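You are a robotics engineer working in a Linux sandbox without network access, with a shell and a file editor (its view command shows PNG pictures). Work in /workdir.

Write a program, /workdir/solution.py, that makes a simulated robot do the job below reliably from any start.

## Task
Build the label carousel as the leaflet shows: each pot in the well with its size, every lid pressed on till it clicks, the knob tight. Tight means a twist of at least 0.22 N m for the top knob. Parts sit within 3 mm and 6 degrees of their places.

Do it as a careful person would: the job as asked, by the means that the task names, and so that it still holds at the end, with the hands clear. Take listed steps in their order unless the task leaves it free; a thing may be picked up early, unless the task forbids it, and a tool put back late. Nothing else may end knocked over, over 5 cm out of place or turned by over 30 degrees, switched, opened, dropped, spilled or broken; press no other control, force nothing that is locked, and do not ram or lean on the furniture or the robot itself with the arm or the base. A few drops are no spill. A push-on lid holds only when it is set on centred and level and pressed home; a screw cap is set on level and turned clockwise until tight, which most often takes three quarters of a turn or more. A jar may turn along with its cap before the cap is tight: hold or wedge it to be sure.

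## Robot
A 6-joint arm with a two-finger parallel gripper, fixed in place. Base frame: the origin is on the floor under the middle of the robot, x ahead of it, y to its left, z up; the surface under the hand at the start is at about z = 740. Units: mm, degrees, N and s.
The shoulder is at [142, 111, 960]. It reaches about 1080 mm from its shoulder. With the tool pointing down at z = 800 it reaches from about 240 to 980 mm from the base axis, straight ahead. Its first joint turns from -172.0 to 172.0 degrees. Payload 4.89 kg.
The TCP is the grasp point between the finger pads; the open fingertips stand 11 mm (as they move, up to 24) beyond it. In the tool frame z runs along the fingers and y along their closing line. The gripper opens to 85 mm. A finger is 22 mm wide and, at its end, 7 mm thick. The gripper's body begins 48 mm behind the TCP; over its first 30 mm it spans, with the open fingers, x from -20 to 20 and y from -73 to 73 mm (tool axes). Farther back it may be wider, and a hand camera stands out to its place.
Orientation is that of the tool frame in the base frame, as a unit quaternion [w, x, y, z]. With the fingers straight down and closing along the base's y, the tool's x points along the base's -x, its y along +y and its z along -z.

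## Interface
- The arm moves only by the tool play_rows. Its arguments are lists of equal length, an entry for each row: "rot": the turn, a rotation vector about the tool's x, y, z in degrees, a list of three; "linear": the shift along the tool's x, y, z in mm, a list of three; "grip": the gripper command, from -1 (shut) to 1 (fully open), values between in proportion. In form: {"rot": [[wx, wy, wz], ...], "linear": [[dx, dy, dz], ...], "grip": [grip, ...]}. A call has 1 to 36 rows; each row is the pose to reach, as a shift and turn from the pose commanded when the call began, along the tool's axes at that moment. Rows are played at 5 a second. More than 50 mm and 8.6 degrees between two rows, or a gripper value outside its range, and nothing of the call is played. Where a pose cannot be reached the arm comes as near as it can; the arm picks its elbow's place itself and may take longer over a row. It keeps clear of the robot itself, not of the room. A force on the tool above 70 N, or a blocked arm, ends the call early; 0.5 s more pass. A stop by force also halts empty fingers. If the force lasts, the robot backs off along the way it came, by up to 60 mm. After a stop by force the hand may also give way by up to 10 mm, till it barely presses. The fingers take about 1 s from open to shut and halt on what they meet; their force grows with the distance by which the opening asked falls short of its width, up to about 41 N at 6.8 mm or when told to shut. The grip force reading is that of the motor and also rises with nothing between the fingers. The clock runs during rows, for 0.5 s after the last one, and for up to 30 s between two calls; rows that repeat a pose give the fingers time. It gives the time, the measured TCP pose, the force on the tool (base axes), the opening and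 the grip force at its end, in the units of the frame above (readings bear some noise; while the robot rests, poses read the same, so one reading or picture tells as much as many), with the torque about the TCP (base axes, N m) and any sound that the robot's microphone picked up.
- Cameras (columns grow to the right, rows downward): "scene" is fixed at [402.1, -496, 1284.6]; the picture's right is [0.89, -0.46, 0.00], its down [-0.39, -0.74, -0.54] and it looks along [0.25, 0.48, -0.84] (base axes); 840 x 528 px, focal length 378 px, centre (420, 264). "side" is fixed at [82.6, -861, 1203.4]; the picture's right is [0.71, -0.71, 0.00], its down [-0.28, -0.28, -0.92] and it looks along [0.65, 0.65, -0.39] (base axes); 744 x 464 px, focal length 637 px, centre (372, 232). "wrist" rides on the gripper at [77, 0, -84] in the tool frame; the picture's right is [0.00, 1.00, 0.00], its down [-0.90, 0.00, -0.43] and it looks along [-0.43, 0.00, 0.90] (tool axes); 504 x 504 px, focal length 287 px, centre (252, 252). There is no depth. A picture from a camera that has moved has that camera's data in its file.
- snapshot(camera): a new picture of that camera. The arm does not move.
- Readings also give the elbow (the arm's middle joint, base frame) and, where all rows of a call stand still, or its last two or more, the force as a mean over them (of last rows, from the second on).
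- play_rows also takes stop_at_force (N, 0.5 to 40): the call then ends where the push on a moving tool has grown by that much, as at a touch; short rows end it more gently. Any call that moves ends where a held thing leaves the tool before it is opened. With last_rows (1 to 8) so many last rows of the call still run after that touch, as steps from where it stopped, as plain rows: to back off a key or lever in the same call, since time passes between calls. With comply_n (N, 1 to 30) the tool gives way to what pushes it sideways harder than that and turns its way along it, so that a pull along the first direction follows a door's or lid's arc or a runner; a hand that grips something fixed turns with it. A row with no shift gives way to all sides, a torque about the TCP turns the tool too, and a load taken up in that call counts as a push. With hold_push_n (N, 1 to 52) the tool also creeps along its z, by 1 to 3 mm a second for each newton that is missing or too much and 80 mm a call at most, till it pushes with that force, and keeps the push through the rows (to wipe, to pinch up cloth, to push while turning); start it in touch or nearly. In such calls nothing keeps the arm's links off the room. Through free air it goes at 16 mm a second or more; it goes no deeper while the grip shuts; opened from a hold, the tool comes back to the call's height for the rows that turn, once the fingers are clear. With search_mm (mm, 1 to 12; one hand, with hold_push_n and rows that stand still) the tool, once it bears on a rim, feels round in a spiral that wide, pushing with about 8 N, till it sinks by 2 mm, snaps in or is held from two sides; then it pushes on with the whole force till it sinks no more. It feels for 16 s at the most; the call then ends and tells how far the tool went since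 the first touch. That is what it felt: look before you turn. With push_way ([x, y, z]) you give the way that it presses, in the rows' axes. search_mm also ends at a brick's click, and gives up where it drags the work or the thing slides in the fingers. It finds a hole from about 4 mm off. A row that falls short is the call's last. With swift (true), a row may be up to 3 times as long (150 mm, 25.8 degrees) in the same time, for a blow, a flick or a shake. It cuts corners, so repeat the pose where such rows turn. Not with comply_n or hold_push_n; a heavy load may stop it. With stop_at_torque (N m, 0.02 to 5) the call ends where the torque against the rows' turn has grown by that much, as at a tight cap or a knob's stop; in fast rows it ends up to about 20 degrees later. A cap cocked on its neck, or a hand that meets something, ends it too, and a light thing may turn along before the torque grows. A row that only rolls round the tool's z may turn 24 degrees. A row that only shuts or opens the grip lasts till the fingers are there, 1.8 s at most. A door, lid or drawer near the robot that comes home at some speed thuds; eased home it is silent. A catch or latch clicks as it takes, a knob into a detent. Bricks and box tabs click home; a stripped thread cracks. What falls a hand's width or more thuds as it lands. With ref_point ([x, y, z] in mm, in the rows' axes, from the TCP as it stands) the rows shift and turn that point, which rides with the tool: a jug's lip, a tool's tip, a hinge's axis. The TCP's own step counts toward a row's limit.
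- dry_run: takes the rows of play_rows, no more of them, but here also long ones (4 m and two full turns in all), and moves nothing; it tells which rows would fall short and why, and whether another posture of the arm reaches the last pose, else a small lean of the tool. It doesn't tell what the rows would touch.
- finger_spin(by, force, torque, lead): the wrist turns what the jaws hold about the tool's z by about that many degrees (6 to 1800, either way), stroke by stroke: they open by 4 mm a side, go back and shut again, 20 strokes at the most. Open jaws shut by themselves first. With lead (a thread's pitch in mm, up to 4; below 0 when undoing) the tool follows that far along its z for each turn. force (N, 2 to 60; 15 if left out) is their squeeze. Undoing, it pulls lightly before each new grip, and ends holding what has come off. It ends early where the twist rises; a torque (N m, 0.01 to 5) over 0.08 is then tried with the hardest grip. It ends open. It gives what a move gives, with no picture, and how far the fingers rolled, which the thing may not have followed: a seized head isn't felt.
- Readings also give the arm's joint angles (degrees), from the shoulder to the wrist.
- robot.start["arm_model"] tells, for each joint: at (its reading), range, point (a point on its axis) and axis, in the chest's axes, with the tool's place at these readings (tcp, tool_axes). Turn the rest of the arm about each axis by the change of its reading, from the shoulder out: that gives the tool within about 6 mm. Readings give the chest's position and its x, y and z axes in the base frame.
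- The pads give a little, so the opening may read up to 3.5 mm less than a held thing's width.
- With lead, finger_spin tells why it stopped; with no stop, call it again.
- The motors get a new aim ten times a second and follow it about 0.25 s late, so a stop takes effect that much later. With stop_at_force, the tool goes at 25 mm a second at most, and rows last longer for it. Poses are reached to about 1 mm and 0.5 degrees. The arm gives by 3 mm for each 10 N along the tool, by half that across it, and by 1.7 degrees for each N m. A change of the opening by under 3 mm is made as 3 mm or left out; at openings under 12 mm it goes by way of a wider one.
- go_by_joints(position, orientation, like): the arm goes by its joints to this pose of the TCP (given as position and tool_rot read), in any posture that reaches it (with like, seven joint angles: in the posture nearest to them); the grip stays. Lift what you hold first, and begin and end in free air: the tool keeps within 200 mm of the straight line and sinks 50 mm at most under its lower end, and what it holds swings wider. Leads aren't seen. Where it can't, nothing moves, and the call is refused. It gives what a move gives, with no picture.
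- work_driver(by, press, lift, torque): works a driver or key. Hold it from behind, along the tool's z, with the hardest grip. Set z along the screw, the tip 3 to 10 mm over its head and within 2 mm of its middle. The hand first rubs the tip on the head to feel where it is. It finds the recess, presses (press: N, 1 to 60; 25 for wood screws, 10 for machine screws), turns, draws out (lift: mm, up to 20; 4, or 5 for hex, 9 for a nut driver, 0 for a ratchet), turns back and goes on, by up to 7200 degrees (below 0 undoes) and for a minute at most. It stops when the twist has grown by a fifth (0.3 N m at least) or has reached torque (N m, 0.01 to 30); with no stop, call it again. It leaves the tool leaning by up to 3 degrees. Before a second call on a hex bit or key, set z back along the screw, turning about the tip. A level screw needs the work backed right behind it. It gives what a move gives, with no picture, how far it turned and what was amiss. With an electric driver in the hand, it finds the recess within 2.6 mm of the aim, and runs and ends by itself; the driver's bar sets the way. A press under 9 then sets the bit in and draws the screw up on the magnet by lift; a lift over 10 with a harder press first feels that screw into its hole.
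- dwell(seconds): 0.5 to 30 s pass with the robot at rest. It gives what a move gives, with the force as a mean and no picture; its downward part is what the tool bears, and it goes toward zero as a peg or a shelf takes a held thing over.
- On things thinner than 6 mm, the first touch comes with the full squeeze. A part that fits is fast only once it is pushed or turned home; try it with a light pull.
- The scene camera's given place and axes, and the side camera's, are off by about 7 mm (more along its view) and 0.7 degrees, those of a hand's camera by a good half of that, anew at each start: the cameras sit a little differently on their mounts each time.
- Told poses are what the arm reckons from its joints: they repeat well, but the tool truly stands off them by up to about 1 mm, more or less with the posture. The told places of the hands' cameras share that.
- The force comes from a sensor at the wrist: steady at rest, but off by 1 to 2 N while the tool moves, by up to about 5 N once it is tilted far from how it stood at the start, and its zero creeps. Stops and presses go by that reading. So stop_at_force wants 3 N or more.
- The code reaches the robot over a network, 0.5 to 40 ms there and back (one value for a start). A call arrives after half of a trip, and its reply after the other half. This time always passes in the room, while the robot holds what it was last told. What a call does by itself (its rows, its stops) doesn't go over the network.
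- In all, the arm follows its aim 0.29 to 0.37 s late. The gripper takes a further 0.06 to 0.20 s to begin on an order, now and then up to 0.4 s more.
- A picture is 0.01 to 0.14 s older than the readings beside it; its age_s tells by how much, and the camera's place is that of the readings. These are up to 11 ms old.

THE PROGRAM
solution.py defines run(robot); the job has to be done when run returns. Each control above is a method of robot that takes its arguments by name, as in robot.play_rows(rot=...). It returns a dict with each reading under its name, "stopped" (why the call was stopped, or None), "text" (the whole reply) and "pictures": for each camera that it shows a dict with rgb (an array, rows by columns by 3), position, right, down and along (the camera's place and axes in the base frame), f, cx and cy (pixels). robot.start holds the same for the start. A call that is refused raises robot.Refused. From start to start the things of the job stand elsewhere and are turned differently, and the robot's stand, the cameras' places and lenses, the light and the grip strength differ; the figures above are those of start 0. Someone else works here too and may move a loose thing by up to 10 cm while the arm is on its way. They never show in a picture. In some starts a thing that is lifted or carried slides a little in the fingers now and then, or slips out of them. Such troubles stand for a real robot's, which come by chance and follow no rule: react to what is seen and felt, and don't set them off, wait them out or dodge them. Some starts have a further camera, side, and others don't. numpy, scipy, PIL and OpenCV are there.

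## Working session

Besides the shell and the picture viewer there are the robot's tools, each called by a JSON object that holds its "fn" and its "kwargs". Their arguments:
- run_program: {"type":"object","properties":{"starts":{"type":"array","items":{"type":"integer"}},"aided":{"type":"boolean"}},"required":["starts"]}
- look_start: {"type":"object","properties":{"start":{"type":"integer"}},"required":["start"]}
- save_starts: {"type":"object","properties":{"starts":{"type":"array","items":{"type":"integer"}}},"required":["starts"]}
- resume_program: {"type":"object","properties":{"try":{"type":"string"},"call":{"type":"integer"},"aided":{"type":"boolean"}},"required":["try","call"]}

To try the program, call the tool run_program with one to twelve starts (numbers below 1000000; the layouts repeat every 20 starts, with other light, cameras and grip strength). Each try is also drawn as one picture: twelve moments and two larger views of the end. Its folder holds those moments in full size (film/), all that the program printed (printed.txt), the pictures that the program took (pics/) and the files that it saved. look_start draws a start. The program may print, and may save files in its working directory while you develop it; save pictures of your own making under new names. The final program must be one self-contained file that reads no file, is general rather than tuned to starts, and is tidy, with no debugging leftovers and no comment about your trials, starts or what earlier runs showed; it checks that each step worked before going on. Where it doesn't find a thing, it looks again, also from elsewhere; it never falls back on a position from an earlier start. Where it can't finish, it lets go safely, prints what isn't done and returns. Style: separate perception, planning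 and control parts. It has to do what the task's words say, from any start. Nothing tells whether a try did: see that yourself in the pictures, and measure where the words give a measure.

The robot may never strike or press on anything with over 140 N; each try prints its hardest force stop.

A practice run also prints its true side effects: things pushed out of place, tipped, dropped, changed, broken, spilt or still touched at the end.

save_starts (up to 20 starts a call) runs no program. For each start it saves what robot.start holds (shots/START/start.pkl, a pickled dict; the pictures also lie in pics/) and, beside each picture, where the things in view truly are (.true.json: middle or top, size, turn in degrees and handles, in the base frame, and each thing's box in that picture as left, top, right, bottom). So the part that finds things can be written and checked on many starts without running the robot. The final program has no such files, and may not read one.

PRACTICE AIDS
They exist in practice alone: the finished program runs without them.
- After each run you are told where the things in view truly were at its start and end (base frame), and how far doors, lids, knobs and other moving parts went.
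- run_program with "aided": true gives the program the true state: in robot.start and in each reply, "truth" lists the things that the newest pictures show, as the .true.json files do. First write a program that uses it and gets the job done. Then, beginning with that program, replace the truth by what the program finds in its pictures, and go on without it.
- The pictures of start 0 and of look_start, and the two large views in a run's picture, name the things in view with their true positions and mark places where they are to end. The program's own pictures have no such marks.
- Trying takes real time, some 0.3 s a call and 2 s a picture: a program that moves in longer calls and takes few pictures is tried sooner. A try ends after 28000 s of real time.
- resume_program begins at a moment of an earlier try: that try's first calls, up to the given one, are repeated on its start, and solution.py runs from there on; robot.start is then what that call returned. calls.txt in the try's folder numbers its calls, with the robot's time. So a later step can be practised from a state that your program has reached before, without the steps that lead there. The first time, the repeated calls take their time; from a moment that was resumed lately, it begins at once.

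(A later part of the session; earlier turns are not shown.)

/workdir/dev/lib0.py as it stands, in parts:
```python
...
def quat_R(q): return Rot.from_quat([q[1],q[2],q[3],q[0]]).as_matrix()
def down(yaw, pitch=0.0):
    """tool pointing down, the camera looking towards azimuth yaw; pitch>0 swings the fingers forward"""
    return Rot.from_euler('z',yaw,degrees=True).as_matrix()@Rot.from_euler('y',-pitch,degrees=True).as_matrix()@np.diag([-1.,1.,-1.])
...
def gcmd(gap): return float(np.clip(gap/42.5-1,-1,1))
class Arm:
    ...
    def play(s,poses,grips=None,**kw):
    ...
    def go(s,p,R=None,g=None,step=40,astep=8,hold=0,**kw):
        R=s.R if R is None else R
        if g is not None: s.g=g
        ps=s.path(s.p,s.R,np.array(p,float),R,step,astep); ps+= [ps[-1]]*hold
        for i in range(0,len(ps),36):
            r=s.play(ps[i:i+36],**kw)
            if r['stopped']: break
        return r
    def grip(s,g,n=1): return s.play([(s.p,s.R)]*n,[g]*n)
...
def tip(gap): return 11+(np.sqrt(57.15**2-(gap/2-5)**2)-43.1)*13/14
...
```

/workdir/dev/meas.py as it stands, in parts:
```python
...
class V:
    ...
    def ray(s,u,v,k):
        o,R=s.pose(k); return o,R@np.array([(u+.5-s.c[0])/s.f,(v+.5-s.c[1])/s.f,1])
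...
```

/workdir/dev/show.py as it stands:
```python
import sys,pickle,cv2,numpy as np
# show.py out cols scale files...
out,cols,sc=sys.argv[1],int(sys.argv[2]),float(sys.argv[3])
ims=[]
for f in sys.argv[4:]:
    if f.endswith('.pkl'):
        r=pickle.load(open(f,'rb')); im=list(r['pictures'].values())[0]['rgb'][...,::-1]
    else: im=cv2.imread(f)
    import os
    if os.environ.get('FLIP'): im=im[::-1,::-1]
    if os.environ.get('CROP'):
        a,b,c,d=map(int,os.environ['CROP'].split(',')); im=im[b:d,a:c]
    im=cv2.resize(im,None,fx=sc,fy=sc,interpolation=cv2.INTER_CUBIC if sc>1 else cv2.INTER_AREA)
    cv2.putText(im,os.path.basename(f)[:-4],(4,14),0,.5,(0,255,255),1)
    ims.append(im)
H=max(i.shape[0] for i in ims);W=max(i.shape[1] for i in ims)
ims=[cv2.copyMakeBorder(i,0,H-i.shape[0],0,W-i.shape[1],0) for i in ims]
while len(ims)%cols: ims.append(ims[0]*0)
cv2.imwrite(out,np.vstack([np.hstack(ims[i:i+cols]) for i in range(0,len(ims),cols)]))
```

View /workdir/tmp/a.png

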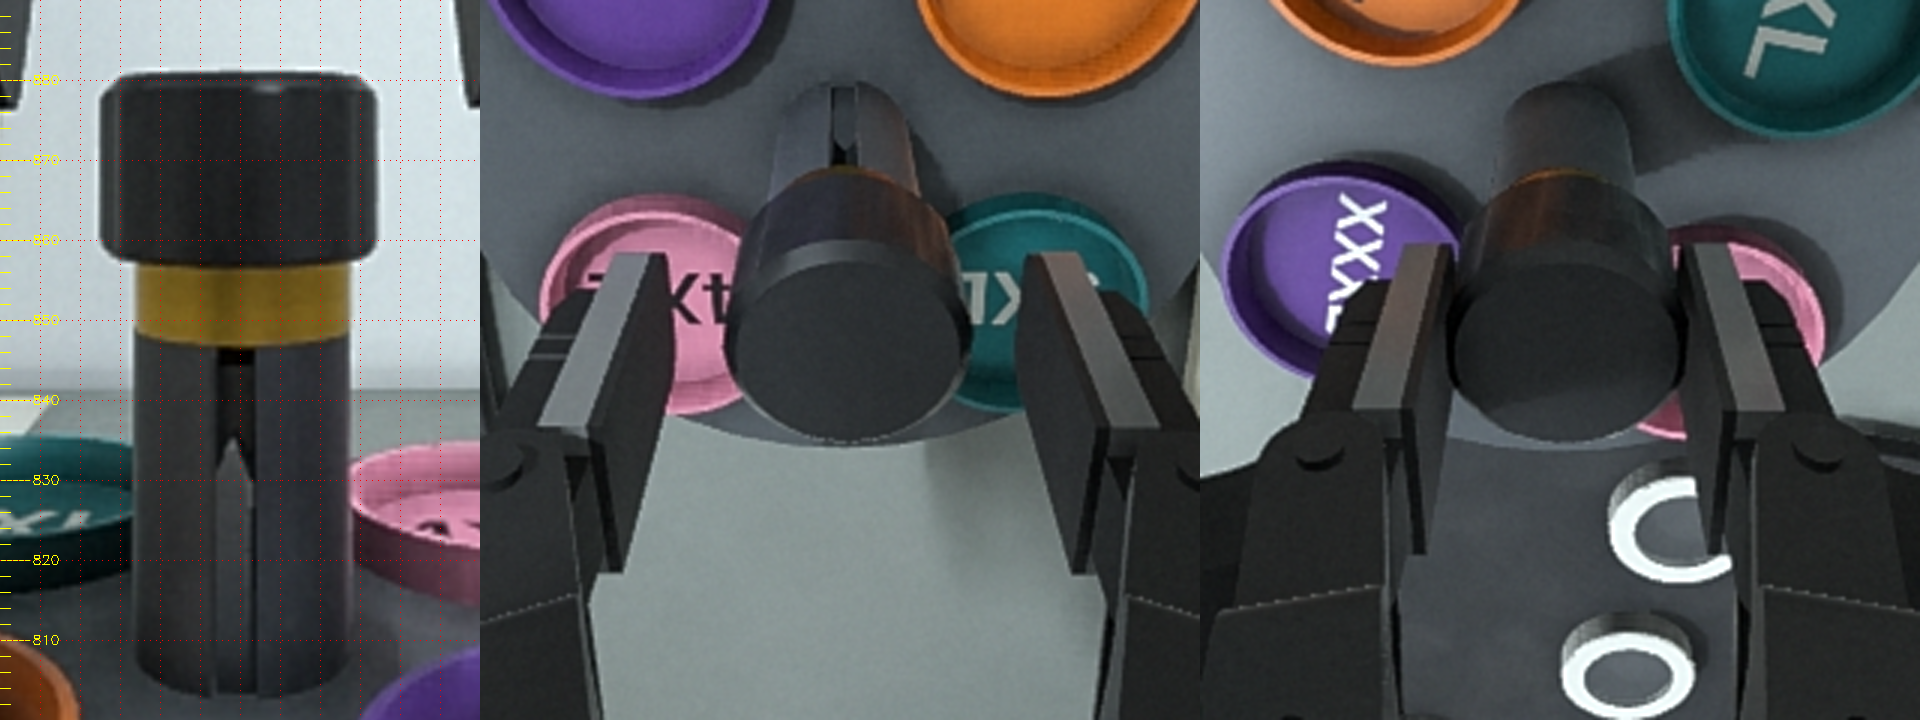

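```bash
cd /workdir; cat > dev/e7.py <<'E'
def run(robot):
    a=Arm(robot)
    F=np.array([640.27,-223.17]); yaw=-3.84
    well=lambda k:F+56*np.array([np.cos(np.radians(yaw+45+90*k)),np.sin(np.radians(yaw+45+90*k))])
    def pick(P,z,open_,shut):
        a.go([*a.p[:2],930]); a.go([*P,930],down(0),g=gcmd(open_)); a.go([*P,z+25]); a.go([*P,z],step=8,hold=2); a.grip(gcmd(shut)); p=np.array(a.last['position']); a.go([*P,930],step=30)
        return p-[*P,0]
    def probe(name,T,off,z0,z1,offs,dy=0):
        for o in offs:
            a.go([*(T+off[:2]+o),z0],down(yaw+dy),hold=2); p0=np.array(a.last['position'])
            a.go([*(T+off[:2]+o),z1],step=2,stop_at_force=4); p=np.array(a.last['position'])
            print(name,o,dy,'start off',np.round(p0[:2]-T-off[:2],1),'end off',np.round(p[:2]-T-off[:2],1),'bottom',round(p[2]-off[2],1),a.last['wrist_force'],a.last['stopped'] and 1)
            if o is not offs[-1] or dy: a.go([*a.p[:2],z0],step=10)
    offs=lambda *d:[np.array(x) for x in d]
    W=well(2)
    o=pick([624.3,-68],744+18+tip(46),62,38); o[2]-=744; a.go([*W,930])
    probe('pot',W,o,768+o[2],750+o[2],offs((1.5,0),(2.5,0),(3.5,0),(0,2.5),(0,-2.5),(-2.5,0),(0,0)))
    a.grip(gcmd(60))
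    o=pick([619.3,-470],744+1.5+tip(53),66,45); o[2]-=744; a.go([*W,930])
    probe('lid',W,o,795+o[2],778+o[2],offs((1,0),(2,0),(3,0),(0,2),(0,-2),(-2,0),(0,0)))
    a.grip(gcmd(64))
    o=pick([854.3,-231.1],784-22+tip(27),45,0); o[2]-=740; a.go([*a.p[:2],925]); a.go([*F,925])
    probe('tier',F,o,872+o[2],800+o[2],offs((2,0),(3.5,0),(0,-2.5)))
    a.go([*a.p[:2],872+o[2]],step=10)
    probe('tier',F,o,872+o[2],800+o[2],offs((0,0)),4)
    probe('tier',F,o,872+o[2],800+o[2],offs((0,0)),-9)
    probe('tier',F,o,872+o[2],800+o[2],offs((0,0)))
    a.grip(gcmd(45))
    o=pick([626.3,-388.1],744+1.5+tip(27),45,18); o[2]-=744; a.go([*F,930])
    probe('collar',F,o,872+o[2],845+o[2],offs((.8,0),(1.4,0),(2,0),(0,1),(0,-1),(0,1.6),(0,-1.6),(-1,0),(-1.6,0),(0,0)))
    a.grip(gcmd(45))
    o=pick([784.3,-68.1],744+5+tip(34),50,20); o[2]-=744; a.go([*F,930])
    probe('knob',F,o,873+o[2],855+o[2],offs((4,0),(3,0),(2,0),(0,-2),(0,2),(1,0),(0,0)))
E
cat dev/lib0.py dev/e7.py > solution.py
```

```text
(no output)
```

{"fn": "run_program", "kwargs": {"starts": [0], "aided": true}}

```text
start 0: the program ran to its end; ended at 231 s after 146 calls; force stops 0; side effects: carousel knob is still touched; picture: runs/009_start0/film.png
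truly, at the start (base frame, mm): carousel foot middle [641.0, -222.0, 804.0], turned -94.0 degrees; upper tier middle [855.0, -230.0, 762.0], turned -90.0 degrees; label pot middle [705.0, 15.0, 762.0], turned -109.0 degrees; label pot middle [625.0, -67.0, 762.0], turned -75.0 degrees; label pot middle [785.0, 97.0, 762.0], turned -90.0 degrees; label pot middle [625.0, 97.0, 762.0], turned -108.0 degrees; label pot middle [785.0, 15.0, 762.0], turned -94.0 degrees; label pot middle [625.0, 15.0, 762.0], turned -75.0 degrees; label pot middle [705.0, -67.0, 762.0], turned -106.0 degrees; label pot middle [705.0, 97.0, 762.0], turned -67.0 degrees; collar middle [627.0, -387.0, 748.0], turned -95.0 degrees; pot lid middle [620.0, -469.0, 749.0], turned 175.0 degrees; pot lid middle [614.0, -550.0, 749.0], turned 175.0 degrees; pot lid middle [706.0, -393.0, 749.0], turned 175.0 degrees; pot lid middle [700.0, -475.0, 749.0], turned 175.0 degrees; pot lid middle [693.0, -557.0, 749.0], turned 175.0 degrees
truly, at the end (base frame, mm): carousel foot middle [640.0, -222.0, 804.0], turned -94.0 degrees; upper tier middle [640.0, -222.0, 828.0], turned -95.0 degrees; label pot middle [705.0, 15.0, 762.0], turned -109.0 degrees; label pot middle [598.0, -260.0, 772.0], turned -82.0 degrees; label pot middle [785.0, 97.0, 762.0], turned -90.0 degrees; label pot middle [625.0, 97.0, 762.0], turned -108.0 degrees; label pot middle [785.0, 15.0, 762.0], turned -94.0 degrees; label pot middle [625.0, 15.0, 762.0], turned -75.0 degrees; label pot middle [705.0, -67.0, 762.0], turned -106.0 degrees; label pot middle [705.0, 97.0, 762.0], turned -67.0 degrees; collar middle [640.0, -222.0, 854.0], turned -105.0 degrees; pot lid middle [598.0, -260.0, 789.0], turned 171.0 degrees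; pot lid middle [614.0, -549.0, 749.0], turned 175.0 degrees; pot lid middle [707.0, -393.0, 749.0], turned 175.0 degrees; pot lid middle [700.0, -474.0, 749.0], turned 175.0 degrees; pot lid middle [693.0, -556.0, 749.0], turned 175.0 degrees
 end off [ 1.7 -0.6] bottom 784.3 [-0.5, 1.0, 1.7] 1
lid [3 0] 0 start off [3.4 0. ] end off [3.  0.5] bottom 786.4 [0.2, 0.0, -0.6] 1
lid [0 2] 0 start off [0.1 2. ] end off [0.4 1.8] bottom 789.3 [0.7, 1.2, -0.3] 1
lid [ 0 -2] 0 start off [-0.5 -2.2] end off [-0.1 -1.9] bottom 790.0 [0.9, 0.3, 0.4] 1
lid [-2  0] 0 start off [-2.1 -0.1] end off [-1.6  0. ] bottom 789.7 [-0.2, 0.3, -0.5] 1
lid [0 0] 0 start off [-0.8 -0.4] end off [-0.5 -0.6] bottom 784.5 [0.3, 0.2, 0.7] 1
tier [2 0] 0 start off [1.7 0.5] end off [1.  0.4] bottom 846.5 [-0.1, 0.3, -0.5] 1
tier [3.5 0. ] 0 start off [4.4 0.2] end off [4.2 0.1] bottom 867.7 [0.3, 0.0, 0.2] 1
tier [ 0.  -2.5] 0 start off [ 0.  -1.7] end off [ 0.  -2.3] bottom 847.6 [0.4, 0.3, 0.8] 1
tier [0 0] 4 start off [ 0.  -0.2] end off [-0.4  0.6] bottom 827.6 [0.6, 1.6, -2.1] 1
tier [0 0] -9 start off [-0.4 -0.8] end off [-0.1 -0.3] bottom 846.3 [0.3, 0.3, -2.2] 1
tier [0 0] 0 start off [ 0.2 -0.5] end off [-0.4  0.3] bottom 812.1 [-0.2, 1.2, -1.5] 1
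collar [0.8 0. ] 0 start off [ 1.  -0.6] end off [ 1.2 -0.4] bottom 868.3 [0.6, 0.8, 0.8] 1
collar [1.4 0. ] 0 start off [ 1.6 -0.8] end off [ 1.5 -0.7] bottom 868.1 [0.6, 0.1, 0.7] 1
collar [2 0] 0 start off [2.1 0.2] end off [ 2.2 -0.2] bottom 868.0 [0.7, -0.1, 0.5] 1
collar [0 1] 0 start off [-0.3  1.4] end off [-0.1  1.4] bottom 850.2 [-0.5, 0.9, 0.2] 1
collar [ 0 -1] 0 start off [-0.3 -0.8] end off [-0.3 -0.7] bottom 867.9 [0.4, 0.4, 0.4] 1
collar [0.  1.6] 0 start off [0.1 1.9] end off [0.4 1.7] bottom 850.1 [0.2, 1.0, 0.4] 1
collar [ 0.  -1.6] 0 start off [ 0.2 -1.5] end off [-0.2 -1.6] bottom 867.8 [0.6, 0.7, -0.3] 1
collar [-1  0] 0 start off [-0.5 -0. ] end off [-0.6  0.6] bottom 866.8 [0.3, 1.4, -0.4] 1
collar [-1.6  0. ] 0 start off [-2.2 -0.6] end off [-2.1 -0.5] bottom 867.9 [1.0, 0.3, 1.1] 1
collar [0 0] 0 start off [0.4 0.1] end off [0.2 0.8] bottom 866.9 [-0.5, 1.5, -1.6] 1
knob [4 0] 0 start off [ 3.6 -0.5] end off [ 3.5 -0.5] bottom 867.9 [0.0, 0.5, 0.1] 1
knob [3 0] 0 start off [ 3.4 -0.4] end off [ 3.5 -0.6] bottom 867.8 [0.6, 0.0, 0.1] 1
knob [2 0] 0 start off [1.5 0.4] end off [1.1 0.9] bottom 866.1 [0.1, 0.4, 0.4] 1
knob [ 0 -2] 0 start off [ 0.6 -2.4] end off [ 0.5 -2.1] bottom 867.7 [0.6, 0.0, 0.2] 1
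knob [0 2] 0 start off [0.2 1.3] end off [0.8 0.8] bottom 866.2 [3.8, -2.0, -1.9] 1
knob [1 0] 0 start off [0.2 1.1] end off [0.1 1. ] bottom 866.4 [0.1, 0.1, -0.4] 1
knob [0 0] 0 start off [-0.4  0.3] end off [0.2 1.1] bottom 866.1 [1.7, 2.4, 0.6] 1
```

```bash
cd /workdir; cat runs/009_start0/printed.txt
```

```text
pot [1.5 0. ] 0 start off [ 1.4 -0.1] end off [0.5 0.1] bottom 754.1 [-0.2, 1.1, 0.9] 1
pot [2.5 0. ] 0 start off [ 3.6 -0.5] end off [ 3.4 -0.3] bottom 761.2 [0.0, 0.1, 0.4] 1
pot [3.5 0. ] 0 start off [ 3.3 -0.3] end off [3.5 0. ] bottom 761.3 [-0.2, 0.5, 0.0] 1
pot [0.  2.5] 0 start off [0.6 2.9] end off [0.3 2.1] bottom 758.1 [-0.1, -0.1, 0.1] 1
pot [ 0.  -2.5] 0 start off [ 0.1 -2.2] end off [ 0.2 -1.8] bottom 760.1 [0.7, 0.6, 0.9] 1
pot [-2.5  0. ] 0 start off [-2.4 -0.6] end off [-1.7 -0.4] bottom 757.9 [1.2, 0.5, 0.3] 1
pot [0 0] 0 start off [-1.3  0.6] end off [-0.9  0.2] bottom 754.1 [0.1, 0.4, 0.6] 1
lid [1 0] 0 start off [1. 0.] end off [1.2 0. ] bottom 784.3 [0.2, 0.3, 0.3] 1
lid [2 0] 0 start off [ 2.  -0.6] end off [ 1.7 -0.6] bottom 784.3 [-0.5, 1.0, 1.7] 1
lid [3 0] 0 start off [3.4 0. ] end off [3.  0.5] bottom 786.4 [0.2, 0.0, -0.6] 1
lid [0 2] 0 start off [0.1 2. ] end off [0.4 1.8] bottom 789.3 [0.7, 1.2, -0.3] 1
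lid [ 0 -2] 0 start off [-0.5 -2.2] end off [-0.1 -1.9] bottom 790.0 [0.9, 0.3, 0.4] 1
lid [-2  0] 0 start off [-2.1 -0.1] end off [-1.6  0. ] bottom 789.7 [-0.2, 0.3, -0.5] 1
lid [0 0] 0 start off [-0.8 -0.4] end off [-0.5 -0.6] bottom 784.5 [0.3, 0.2, 0.7] 1
tier [2 0] 0 start off [1.7 0.5] end off [1.  0.4] bottom 846.5 [-0.1, 0.3, -0.5] 1
tier [3.5 0. ] 0 start off [4.4 0.2] end off [4.2 0.1] bottom 867.7 [0.3, 0.0, 0.2] 1
tier [ 0.  -2.5] 0 start off [ 0.  -1.7] end off [ 0.  -2.3] bottom 847.6 [0.4, 0.3, 0.8] 1
tier [0 0] 4 start off [ 0.  -0.2] end off [-0.4  0.6] bottom 827.6 [0.6, 1.6, -2.1] 1
tier [0 0] -9 start off [-0.4 -0.8] end off [-0.1 -0.3] bottom 846.3 [0.3, 0.3, -2.2] 1
tier [0 0] 0 start off [ 0.2 -0.5] end off [-0.4  0.3] bottom 812.1 [-0.2, 1.2, -1.5] 1
collar [0.8 0. ] 0 start off [ 1.  -0.6] end off [ 1.2 -0.4] bottom 868.3 [0.6, 0.8, 0.8] 1
collar [1.4 0. ] 0 start off [ 1.6 -0.8] end off [ 1.5 -0.7] bottom 868.1 [0.6, 0.1, 0.7] 1
collar [2 0] 0 start off [2.1 0.2] end off [ 2.2 -0.2] bottom 868.0 [0.7, -0.1, 0.5] 1
collar [0 1] 0 start off [-0.3  1.4] end off [-0.1  1.4] bottom 850.2 [-0.5, 0.9, 0.2] 1
collar [ 0 -1] 0 start off [-0.3 -0.8] end off [-0.3 -0.7] bottom 867.9 [0.4, 0.4, 0.4] 1
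collar [0.  1.6] 0 start off [0.1 1.9] end off [0.4 1.7] bottom 850.1 [0.2, 1.0, 0.4] 1
collar [ 0.  -1.6] 0 start off [ 0.2 -1.5] end off [-0.2 -1.6] bottom 867.8 [0.6, 0.7, -0.3] 1
collar [-1  0] 0 start off [-0.5 -0. ] end off [-0.6  0.6] bottom 866.8 [0.3, 1.4, -0.4] 1
collar [-1.6  0. ] 0 start off [-2.2 -0.6] end off [-2.1 -0.5] bottom 867.9 [1.0, 0.3, 1.1] 1
collar [0 0] 0 start off [0.4 0.1] end off [0.2 0.8] bottom 866.9 [-0.5, 1.5, -1.6] 1
knob [4 0] 0 start off [ 3.6 -0.5] end off [ 3.5 -0.5] bottom 867.9 [0.0, 0.5, 0.1] 1
knob [3 0] 0 start off [ 3.4 -0.4] end off [ 3.5 -0.6] bottom 867.8 [0.6, 0.0, 0.1] 1
knob [2 0] 0 start off [1.5 0.4] end off [1.1 0.9] bottom 866.1 [0.1, 0.4, 0.4] 1
knob [ 0 -2] 0 start off [ 0.6 -2.4] end off [ 0.5 -2.1] bottom 867.7 [0.6, 0.0, 0.2] 1
knob [0 2] 0 start off [0.2 1.3] end off [0.8 0.8] bottom 866.2 [3.8, -2.0, -1.9] 1
knob [1 0] 0 start off [0.2 1.1] end off [0.1 1. ] bottom 866.4 [0.1, 0.1, -0.4] 1
knob [0 0] 0 start off [-0.4  0.3] end off [0.2 1.1] bottom 866.1 [1.7, 2.4, 0.6] 1
```

```bash
cd /workdir; cat > dev/e8.py <<'E'
def run(robot):
    a=Arm(robot)
    F=np.array([640.27,-223.17]); yaw=-3.84
    well=lambda k:F+56*np.array([np.cos(np.radians(yaw+45+90*k)),np.sin(np.radians(yaw+45+90*k))])
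    def pick(P,z,open_,shut):
        a.go([*a.p[:2],930]); a.go([*P,930],down(0),g=gcmd(open_)); a.go([*P,z+25]); a.go([*P,z],step=8,hold=2); a.grip(gcmd(shut)); p=np.array(a.last['position']); a.go([*P,930],step=30)
        return p-[*P,0]
    def rep(t,T,off):
        p=np.array(a.last['position']); R=quat_R(a.last['tool_rot'])
        extra=[l for l in a.last['text'].split('\n') if not l.startswith(('clock','position','tool_rot','wrist_force','mean force','ft_torque','finger_gap','gripper_force','joint','elbow','chest'))]
        foot=[x['centre'] for x in a.last['truth'] if 'foot' in x['name']] if isinstance(a.last['truth'],list) else ''
        print('   ',t,a.last['clock'],'off',np.round(p[:2]-T-off[:2],1),'bottom',round(p[2]-off[2],1),'rot',np.round(Rot.from_matrix(R@down(yaw).T).as_rotvec(degrees=True),1),a.last['wrist_force'],[e[:150] for e in extra if 'changed by as much' not in e])
    def probe(name,T,off,z0,z1,offs,mode,dy=0,last=False):
        for o in offs:
            print(name,o,dy,mode)
            a.go([*(T+off[:2]+o),z0],down(yaw+dy),hold=2)
            a.go([*(T+off[:2]+o),z1],step=2,stop_at_force=4); rep('touch',T,off)
            if mode=='search': a.play([(a.p,a.R)]*5,hold_push_n=8,search_mm=3); rep('search',T,off)
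            if mode=='comply': a.play([(a.p,a.R)]*15,hold_push_n=8,comply_n=1.5); rep('comply',T,off)
            if mode=='comply2': a.go([*a.p[:2],z1],step=2,stop_at_force=12,comply_n=1.5); rep('comply2',T,off)
            if mode=='force': a.go([*a.p[:2],z1],step=2,stop_at_force=12); rep('force',T,off)
            if not last: a.go([*a.p[:2],z0],step=10)
    offs=lambda *d:[np.array(x) for x in d]
    W=well(2)
    o=pick([624.3,-68],744+18+tip(46),62,38); o[2]-=744; a.go([*W,930])
    probe('pot',W,o,768+o[2],750+o[2],offs((2.5,0),(0,3)),'search')
    probe('pot',W,o,768+o[2],750+o[2],offs((0,0)),'',last=True)
    a.grip(gcmd(60))
    o=pick([619.3,-470],744+1.5+tip(53),66,45); o[2]-=744; a.go([*W,930])
    probe('lid',W,o,795+o[2],778+o[2],offs((0,2.5),(-2.5,0)),'search')
    probe('lid',W,o,795+o[2],778+o[2],offs((0,0)),'',last=True)
    a.grip(gcmd(64))
    o=pick([854.3,-231.1],784-22+tip(27),45,0); o[2]-=740; a.go([*a.p[:2],925]); a.go([*F,925])
    for m in ('force','comply','comply2','search'):
        probe('tier',F,o,872+o[2],800+o[2],offs((1.5,1)),m,4)
    probe('tier',F,o,872+o[2],800+o[2],offs((0,0)),'force',last=True)
    a.grip(gcmd(45))
    o=pick([626.3,-388.1],744+1.5+tip(27),45,18); o[2]-=744; a.go([*F,930])
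    probe('collar',F,o,872+o[2],845+o[2],offs((1.5,0),(0,-2),(-2,1)),'search')
    probe('collar',F,o,872+o[2],845+o[2],offs((1,0),(0,-1)),'comply')
    probe('collar',F,o,872+o[2],845+o[2],offs((0,0)),'force',last=True)
    a.grip(gcmd(45))
    o=pick([784.3,-68.1],744+5+tip(34),50,20); o[2]-=744; a.go([*F,930])
    probe('knob',F,o,873+o[2],855+o[2],offs((2.5,0),(0,-2.5)),'search')
    probe('knob',F,o,873+o[2],855+o[2],offs((0,0)),'comply')
E
cat dev/lib0.py dev/e8.py > solution.py
```

```text
(no output)
```

{"fn": "run_program", "kwargs": {"starts": [0], "aided": true}}

```text
start 0: the program ran to its end; ended at 291 s after 114 calls; force stops 0; side effects: carousel knob is still touched; picture: runs/010_start0/film.png
truly, at the start (base frame, mm): carousel foot middle [641.0, -222.0, 804.0], turned -94.0 degrees; upper tier middle [855.0, -230.0, 762.0], turned -90.0 degrees; label pot middle [705.0, 15.0, 762.0], turned -109.0 degrees; label pot middle [625.0, -67.0, 762.0], turned -75.0 degrees; label pot middle [785.0, 97.0, 762.0], turned -90.0 degrees; label pot middle [625.0, 97.0, 762.0], turned -108.0 degrees; label pot middle [785.0, 15.0, 762.0], turned -94.0 degrees; label pot middle [625.0, 15.0, 762.0], turned -75.0 degrees; label pot middle [705.0, -67.0, 762.0], turned -106.0 degrees; label pot middle [705.0, 97.0, 762.0], turned -67.0 degrees; collar middle [627.0, -387.0, 748.0], turned -95.0 degrees; pot lid middle [620.0, -469.0, 749.0], turned 175.0 degrees; pot lid middle [614.0, -550.0, 749.0], turned 175.0 degrees; pot lid middle [706.0, -393.0, 749.0], turned 175.0 degrees; pot lid middle [700.0, -475.0, 749.0], turned 175.0 degrees; pot lid middle [693.0, -557.0, 749.0], turned 175.0 degrees
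truly, at the end (base frame, mm): carousel foot middle [641.0, -222.0, 804.0], turned -94.0 degrees; upper tier middle [641.0, -222.0, 828.0], turned -93.0 degrees; label pot middle [705.0, 15.0, 762.0], turned -109.0 degrees; label pot middle [660.0, -28.0, 762.0], turned -83.0 degrees; label pot middle [785.0, 97.0, 762.0], turned -90.0 degrees; label pot middle [625.0, 97.0, 762.0], turned -108.0 degrees; label pot middle [785.0, 15.0, 762.0], turned -94.0 degrees; label pot middle [625.0, 15.0, 762.0], turned -75.0 degrees; label pot middle [705.0, -67.0, 762.0], turned -106.0 degrees; label pot middle [705.0, 97.0, 762.0], turned -67.0 degrees; collar middle [641.0, -222.0, 855.0], turned -98.0 degrees; pot lid middle [600.0, -261.0, 767.0], turned 173.0 degrees; pot lid middle [615.0, -553.0, 749.0], turned 176.0 degrees; pot lid middle [706.0, -395.0, 749.0], turned 176.0 degrees; pot lid middle [700.0, -477.0, 749.0], turned 176.0 degrees; pot lid middle [695.0, -558.0, 749.0], turned 176.0 degrees
 []
    search 203.6 off [-0.4  1.6] bottom 850.0 rot [-0.6 -0.3  0.3] [0.3, 0.4, 1.1] ['the tool went since the first touch: [-2.0, 1.7, -18.1]', 'stopped in row 5: it sank and bears again, or is held from two sides; the commanded pose is now the measured one']
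collar [ 0 -2] 0 search
    touch 207.7 off [-0.3 -1.9] bottom 867.7 rot [ 0.1 -0.1 -0.3] [-0.4, -0.2, 1.0] []
    search 214.9 off [0.8 1.6] bottom 849.7 rot [-0.2  0.  -0.2] [0.0, 1.1, 0.7] ['the tool went since the first touch: [1.0, 3.8, -18.1]', 'stopped in row 5: it sank and bears again, or is held from two sides; the commanded pose is now the measured one']
collar [-2  1] 0 search
    touch 219.0 off [-2.1  1. ] bottom 867.6 rot [-0.1  0.  -0.2] [0.0, 0.6, 0.4] []
    search 223.9 off [0.1 0.9] bottom 849.6 rot [ 0.1 -0.2 -0.2] [-0.4, 1.2, 1.0] ['the tool went since the first touch: [2.2, -0.2, -18.1]', 'stopped in row 5: it sank and bears again, or is held from two sides; the commanded pose is now the measured one']
collar [1 0] 0 comply
    touch 228.6 off [0.7 0.3] bottom 859.8 rot [ 0.1 -0.2 -0.2] [-0.4, 1.6, -0.9] []
    comply 232.3 off [0.8 0.4] bottom 849.4 rot [ 0.7 -0.6 -0.1] [0.7, 0.7, 6.3] []
collar [ 0 -1] 0 comply
    touch 236.2 off [-0.9 -1.2] bottom 867.1 rot [ 0.1 -0.   0.4] [-0.1, 0.4, -0.3] []
    comply 239.9 off [-1.  -1.2] bottom 867.1 rot [ 0.1 -0.   0.4] [-1.7, 1.2, 6.5] []
collar [0 0] 0 force
    touch 245.2 off [0.1 0.5] bottom 849.3 rot [ 0.   0.  -0.1] [-0.5, 0.5, 0.2] []
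    force 246.6 off [0.1 0.4] bottom 849.3 rot [ 0.   0.  -0.1] [-2.0, 1.3, 8.9] []
knob [2.5 0. ] 0 search
    touch 262.9 off [ 2.  -0.3] bottom 867.8 rot [-0.1  0.3 -0.1] [-0.5, 0.3, 1.1] []
    search 270.2 off [0.  0.4] bottom 866.1 rot [-0.1 -0.2 -0.1] [1.1, -1.4, 1.3] ['the tool went since the first touch: [-2.0, 0.6, -1.8]', 'stopped in row 5: it sank and bears again, or is held from two sides; the commanded pose is now the measured one']
knob [ 0.  -2.5] 0 search
    touch 274.1 off [-0.1 -2.2] bottom 867.5 rot [-0.2 -0.3  0.1] [0.0, 0.7, 1.2] []
    search 283.0 off [-1.1  0.7] bottom 865.8 rot [-0.1 -0.3  0.2] [0.6, -0.2, 0.4] ['the tool went since the first touch: [-0.7, 2.8, -1.9]', 'stopped in row 5: it sank and bears again, or is held from two sides; the commanded pose is now the measured one']
knob [0 0] 0 comply
    touch 286.8 off [-1.1  0.3] bottom 866.0 rot [0.1 0.2 0.2] [0.0, 0.5, 1.0] []
    comply 290.6 off [-1.1  0.4] bottom 865.9 rot [-0.1  0.   0.2] [1.2, 0.4, 6.8] []
```

```bash
cd /workdir; head -30 runs/010_start0/printed.txt
```

```text
pot [2.5 0. ] 0 search
    touch 15.4 off [2.7 0.1] bottom 750.0 rot [-0.  -0.1 -0.2] [-0.1, 0.1, -0.1] []
    search 32.9 off [ 4.3 -2.5] bottom 745.4 rot [0.  0.  1.8] [-3.4, 2.0, 7.9] ['the tool went since the first touch: [1.8, -2.2, 0.0]']
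pot [0 3] 0 search
    touch 38.0 off [0.5 2.8] bottom 747.0 rot [0.  0.  0.7] [-0.3, 0.4, 0.6] []
    search 55.5 off [1.6 1.8] bottom 744.9 rot [0.5 0.1 1.8] [-6.4, 2.4, 8.4] ['the tool went since the first touch: [1.4, -0.7, -0.3]']
pot [0 0] 0 
    touch 60.6 off [ 1.4 -0.5] bottom 746.3 rot [-0.3 -0.1 -0.9] [0.2, -0.2, 0.0] []
lid [0.  2.5] 0 search
    touch 79.0 off [0.9 2.3] bottom 774.4 rot [-0.4 -0.2 -0.7] [0.5, 0.6, 0.2] []
    search 97.1 off [1.6 1.9] bottom 761.7 rot [-0.4 -0.2 -0.3] [1.1, 4.3, 7.9] ['the tool went since the first touch: [0.2, -0.4, -0.3]']
lid [-2.5  0. ] 0 search
    touch 102.4 off [-3.2 -0.9] bottom 775.3 rot [-0.1  0.3 -0.2] [-0.1, 0.7, -0.2] []
    search 120.7 off [-2.5  2. ] bottom 761.6 rot [-0.1 -0.2 -1.5] [-1.7, 1.2, 7.8] ['the tool went since the first touch: [0.5, 2.7, 0.0]']
lid [0 0] 0 
    touch 126.0 off [-0.5  0.4] bottom 774.5 rot [0.1 0.5 1.3] [0.1, 0.4, 0.0] []
tier [1.5 1. ] 4 force
    touch 142.6 off [1.1 2.5] bottom 867.8 rot [0.1 0.6 5.3] [0.4, 0.2, 0.7] []
    force 144.1 off [1.1 2.5] bottom 867.8 rot [0.1 0.6 5.3] [0.6, 0.3, 0.4] []
tier [1.5 1. ] 4 comply
    touch 147.8 off [0.9 0.9] bottom 868.0 rot [-0.  -0.2  4.1] [0.3, 0.2, 0.2] []
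    comply 151.5 off [1.  0.8] bottom 868.0 rot [-0.  -0.2  4.1] [-1.3, 1.3, 6.8] []
tier [1.5 1. ] 4 comply2
    touch 154.9 off [1.4 1.2] bottom 868.0 rot [0.  0.3 4.1] [0.2, 0.4, 0.0] []
    comply2 156.3 off [1.4 1.2] bottom 868.0 rot [0.  0.3 4.1] [-0.2, 0.5, 2.0] []
tier [1.5 1. ] 4 search
    touch 160.0 off [1.3 1.4] bottom 868.0 rot [-0.2  0.   4.1] [0.5, 0.6, 0.3] []
    search 177.3 off [4.1 2.4] bottom 867.9 rot [-0.1  0.1  3.5] [-1.5, 3.0, 7.4] ['the tool went since the first touch: [3.0, 1.0, 0.0]']
tier [0 0] 0 force
    touch 180.7 off [ 0.2 -1.1] bottom 868.0 rot [ 0.2 -0.   0.3] [0.8, 0.9, 0.0] []
```

```bash
cd /workdir; sed -n 31,36p runs/010_start0/printed.txt; head -12 runs/010_start0/calls.txt | tr '\n' ';'; ls runs/010_start0/film; python3 dev/show.py tmp/a.png 3 0.75 $(ls runs/010_start0/film/*.png | sed -n '1p;2p;3p;7p;8p;9p')
```

```text
    force 182.1 off [ 0.2 -1.1] bottom 868.0 rot [ 0.2 -0.   0.3] [0.8, 0.3, 0.3] []
collar [1.5 0. ] 0 search
    touch 197.4 off [ 1.5 -0.2] bottom 868.0 rot [-0.2 -0.3  0.3] [0.7, 0.3, 0.3] []
    search 203.6 off [-0.4  1.6] bottom 850.0 rot [-0.6 -0.3  0.3] [0.3, 0.4, 1.1] ['the tool went since the first touch: [-2.0, 1.7, -18.1]', 'stopped in row 5: it sank and bears again, or is held from two sides; the commanded pose is now the measured one']
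collar [ 0 -2] 0 search
    touch 207.7 off [-0.3 -1.9] bottom 867.7 rot [ 0.1 -0.1 -0.3] [-0.4, -0.2, 1.0] []
1 1.1 s play_rows;2 2.9 s play_rows;3 4.4 s play_rows;4 6.3 s play_rows;5 7.6 s play_rows;6 9.3 s play_rows;7 11.0 s play_rows;8 12.9 s play_rows;9 15.4 s play_rows;10 32.9 s play_rows;11 34.2 s play_rows;12 35.5 s play_rows;00_0s.png
01_13s.png
02_56s.png
03_67s.png
04_97s.png
05_121s.png
06_141s.png
07_160s.png
08_197s.png
09_226s.png
10_270s.png
11_291s.png
```

View /workdir/tmp/a.png

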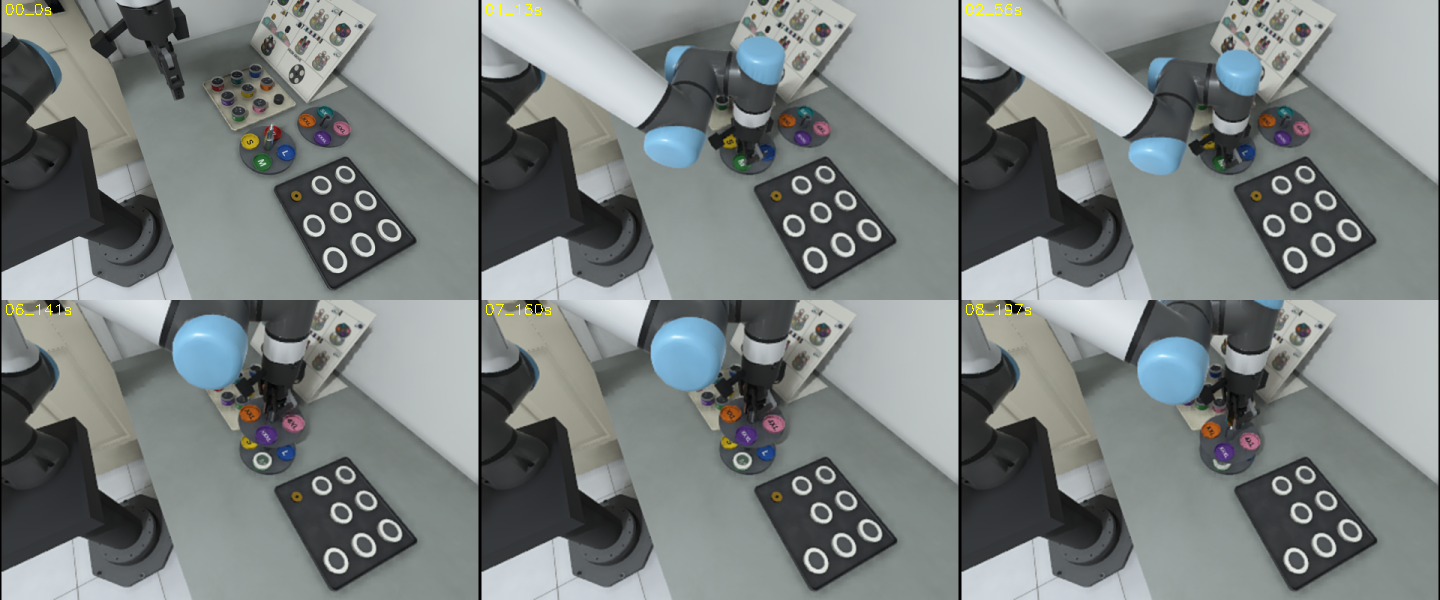

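```bash
cd /workdir/dev; cat > m3.py <<'E'
import pickle,json,numpy as np,cv2
names=['yellow','green','blue','red','orange','purple','pink','teal']
def proj(p,P):
    d=P-p['position']; z=d@p['along']; return np.c_[d@p['right']/z*p['f']+p['cx']-.5,d@p['down']/z*p['f']+p['cy']-.5]
acc={n:[] for n in names+['collar','table']}
for s in range(20):
    st=pickle.load(open(f'../shots/{s}/start.pkl','rb')); T=json.load(open(f'../shots/{s}/pics/000_scene.true.json'))['things']
    col=np.array(T[10]['centre'][:2]); l1=np.array(T[11]['centre'][:2]); l3=np.array(T[13]['centre'][:2]); far=col+2*(l1-col)+2*(l3-col)
    print(s,'far lid',far,np.hypot(far[0]-60,far[1]).round(),end=' | ')
    for cam,p in st['pictures'].items():
        hsv=cv2.cvtColor(p['rgb'].astype(np.float32)/255,cv2.COLOR_RGB2HSV)
        items=[]
        for t,ns,z in ((T[0],names[:4],756),(T[1],names[4:],746)):
            for k,n in enumerate(ns):
                a=np.radians(t['yaw']+90+135+90*k); items.append((n,np.array([*(t['centre'][:2]+56*np.array([np.cos(a),np.sin(a)])),z]),18))
        items.append(('collar',np.r_[col,753],9))
        for n,c,r in items:
            th=np.arange(0,6.28,.2); uv=proj(p,c+r*np.c_[np.cos(th),np.sin(th),0*th]).round().astype(int)
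            if (uv<0).any() or (uv[:,0]>=hsv.shape[1]).any() or (uv[:,1]>=hsv.shape[0]).any(): continue
            v=hsv[uv[:,1],uv[:,0]]; v=v[v[:,1]>.25]; v=v[v[:,2]>.18]
            if len(v)>18:
                h=np.where(v[:,0]>300,v[:,0]-360,v[:,0]) if n in('red','pink') else v[:,0]
                acc[n].append((np.median(h),np.median(v[:,1]),np.median(v[:,2])))
print()
for n in names+['collar']:
    a=np.array(acc[n]); print(n,len(a),'H',np.percentile(a[:,0],[0,5,50,95,100]).round(),'S',np.percentile(a[:,1],[0,5,50,100]).round(2),'V',np.percentile(a[:,2],[0,50,100]).round(2))
ims=[cv2.resize(pickle.load(open(f'../shots/{s}/start.pkl','rb'))['pictures']['wrist']['rgb'],(300,300),interpolation=cv2.INTER_AREA) for s in range(20)]
cv2.imwrite('../tmp/a.png',np.vstack([np.hstack(ims[i:i+5]) for i in range(0,20,5)])[...,::-1])
from meas import *
k=np.load('k0.npy')[:6]; v=V('../runs/003_start0/lids.pkl')
def on(u,w,z): o,d=v.ray(u,w,k); return (o+d*(z-o[2])/d[2]).round(1)
print(on(385/1.7,(972-857)/1.7,752),on(385/1.7,(992-857)/1.7,744),on(385/1.7,(1086-857)/1.7,754),on(672/1.7,(1110-857)/1.7,752),on(571/1.7,(1106-857)/1.7,753))
E
python3 m3.py
```

```text
0 far lid [ 771. -563.] 907.0 | 1 far lid [ 685. -657.] 907.0 | 2 far lid [ 735. -707.] 977.0 | 3 far lid [ 751. -605.] 918.0 | 4 far lid [ 785. -607.] 946.0 | 5 far lid [706. 617.] 893.0 | 6 far lid [ 735. -707.] 977.0 | 7 far lid [657. 635.] 872.0 | 8 far lid [761. 675.] 973.0 | 9 far lid [ 735. -707.] 977.0 | 10 far lid [757. 635.] 943.0 | 11 far lid [ 735. -507.] 844.0 | 12 far lid [ 685. -707.] 944.0 | 13 far lid [ 735. -707.] 977.0 | 14 far lid [ 685. -607.] 871.0 | 15 far lid [ 785. -457.] 857.0 | 16 far lid [ 735. -657.] 942.0 | 17 far lid [657. 635.] 872.0 | 18 far lid [ 735. -507.] 844.0 | 19 far lid [711.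 646.] 917.0 | 
yellow 53 H [43. 44. 47. 52. 54.] S [0.67 0.7  0.82 0.91] V [0.31 0.61 0.82]
green 45 H [111. 117. 125. 134. 137.] S [0.33 0.38 0.54 0.58] V [0.2  0.32 0.47]
blue 51 H [217. 218. 220. 222. 223.] S [0.53 0.6  0.73 0.78] V [0.27 0.41 0.56]
red 36 H [ 0.  1.  2.  8. 28.] S [0.41 0.47 0.72 0.83] V [0.23 0.38 0.55]
orange 54 H [21. 22. 24. 26. 28.] S [0.71 0.75 0.82 0.91] V [0.28 0.52 0.75]
purple 46 H [258. 259. 268. 278. 288.] S [0.47 0.49 0.55 0.61] V [0.22 0.33 0.45]
pink 48 H [-32. -28. -17.  -7.  -5.] S [0.31 0.35 0.4  0.5 ] V [0.28 0.53 0.71]
teal 28 H [170. 176. 181. 188. 196.] S [0.41 0.52 0.65 0.76] V [0.24 0.31 0.43]
collar 36 H [35. 38. 41. 44. 45.] S [0.48 0.54 0.68 0.78] V [0.31 0.48 0.84]
[ 575.  -468.9  752. ] [ 581.2 -469.7  744. ] [ 617.6 -470.2  754. ] [ 627.3 -341.7  752. ] [ 625.7 -387.6  753. ]
```

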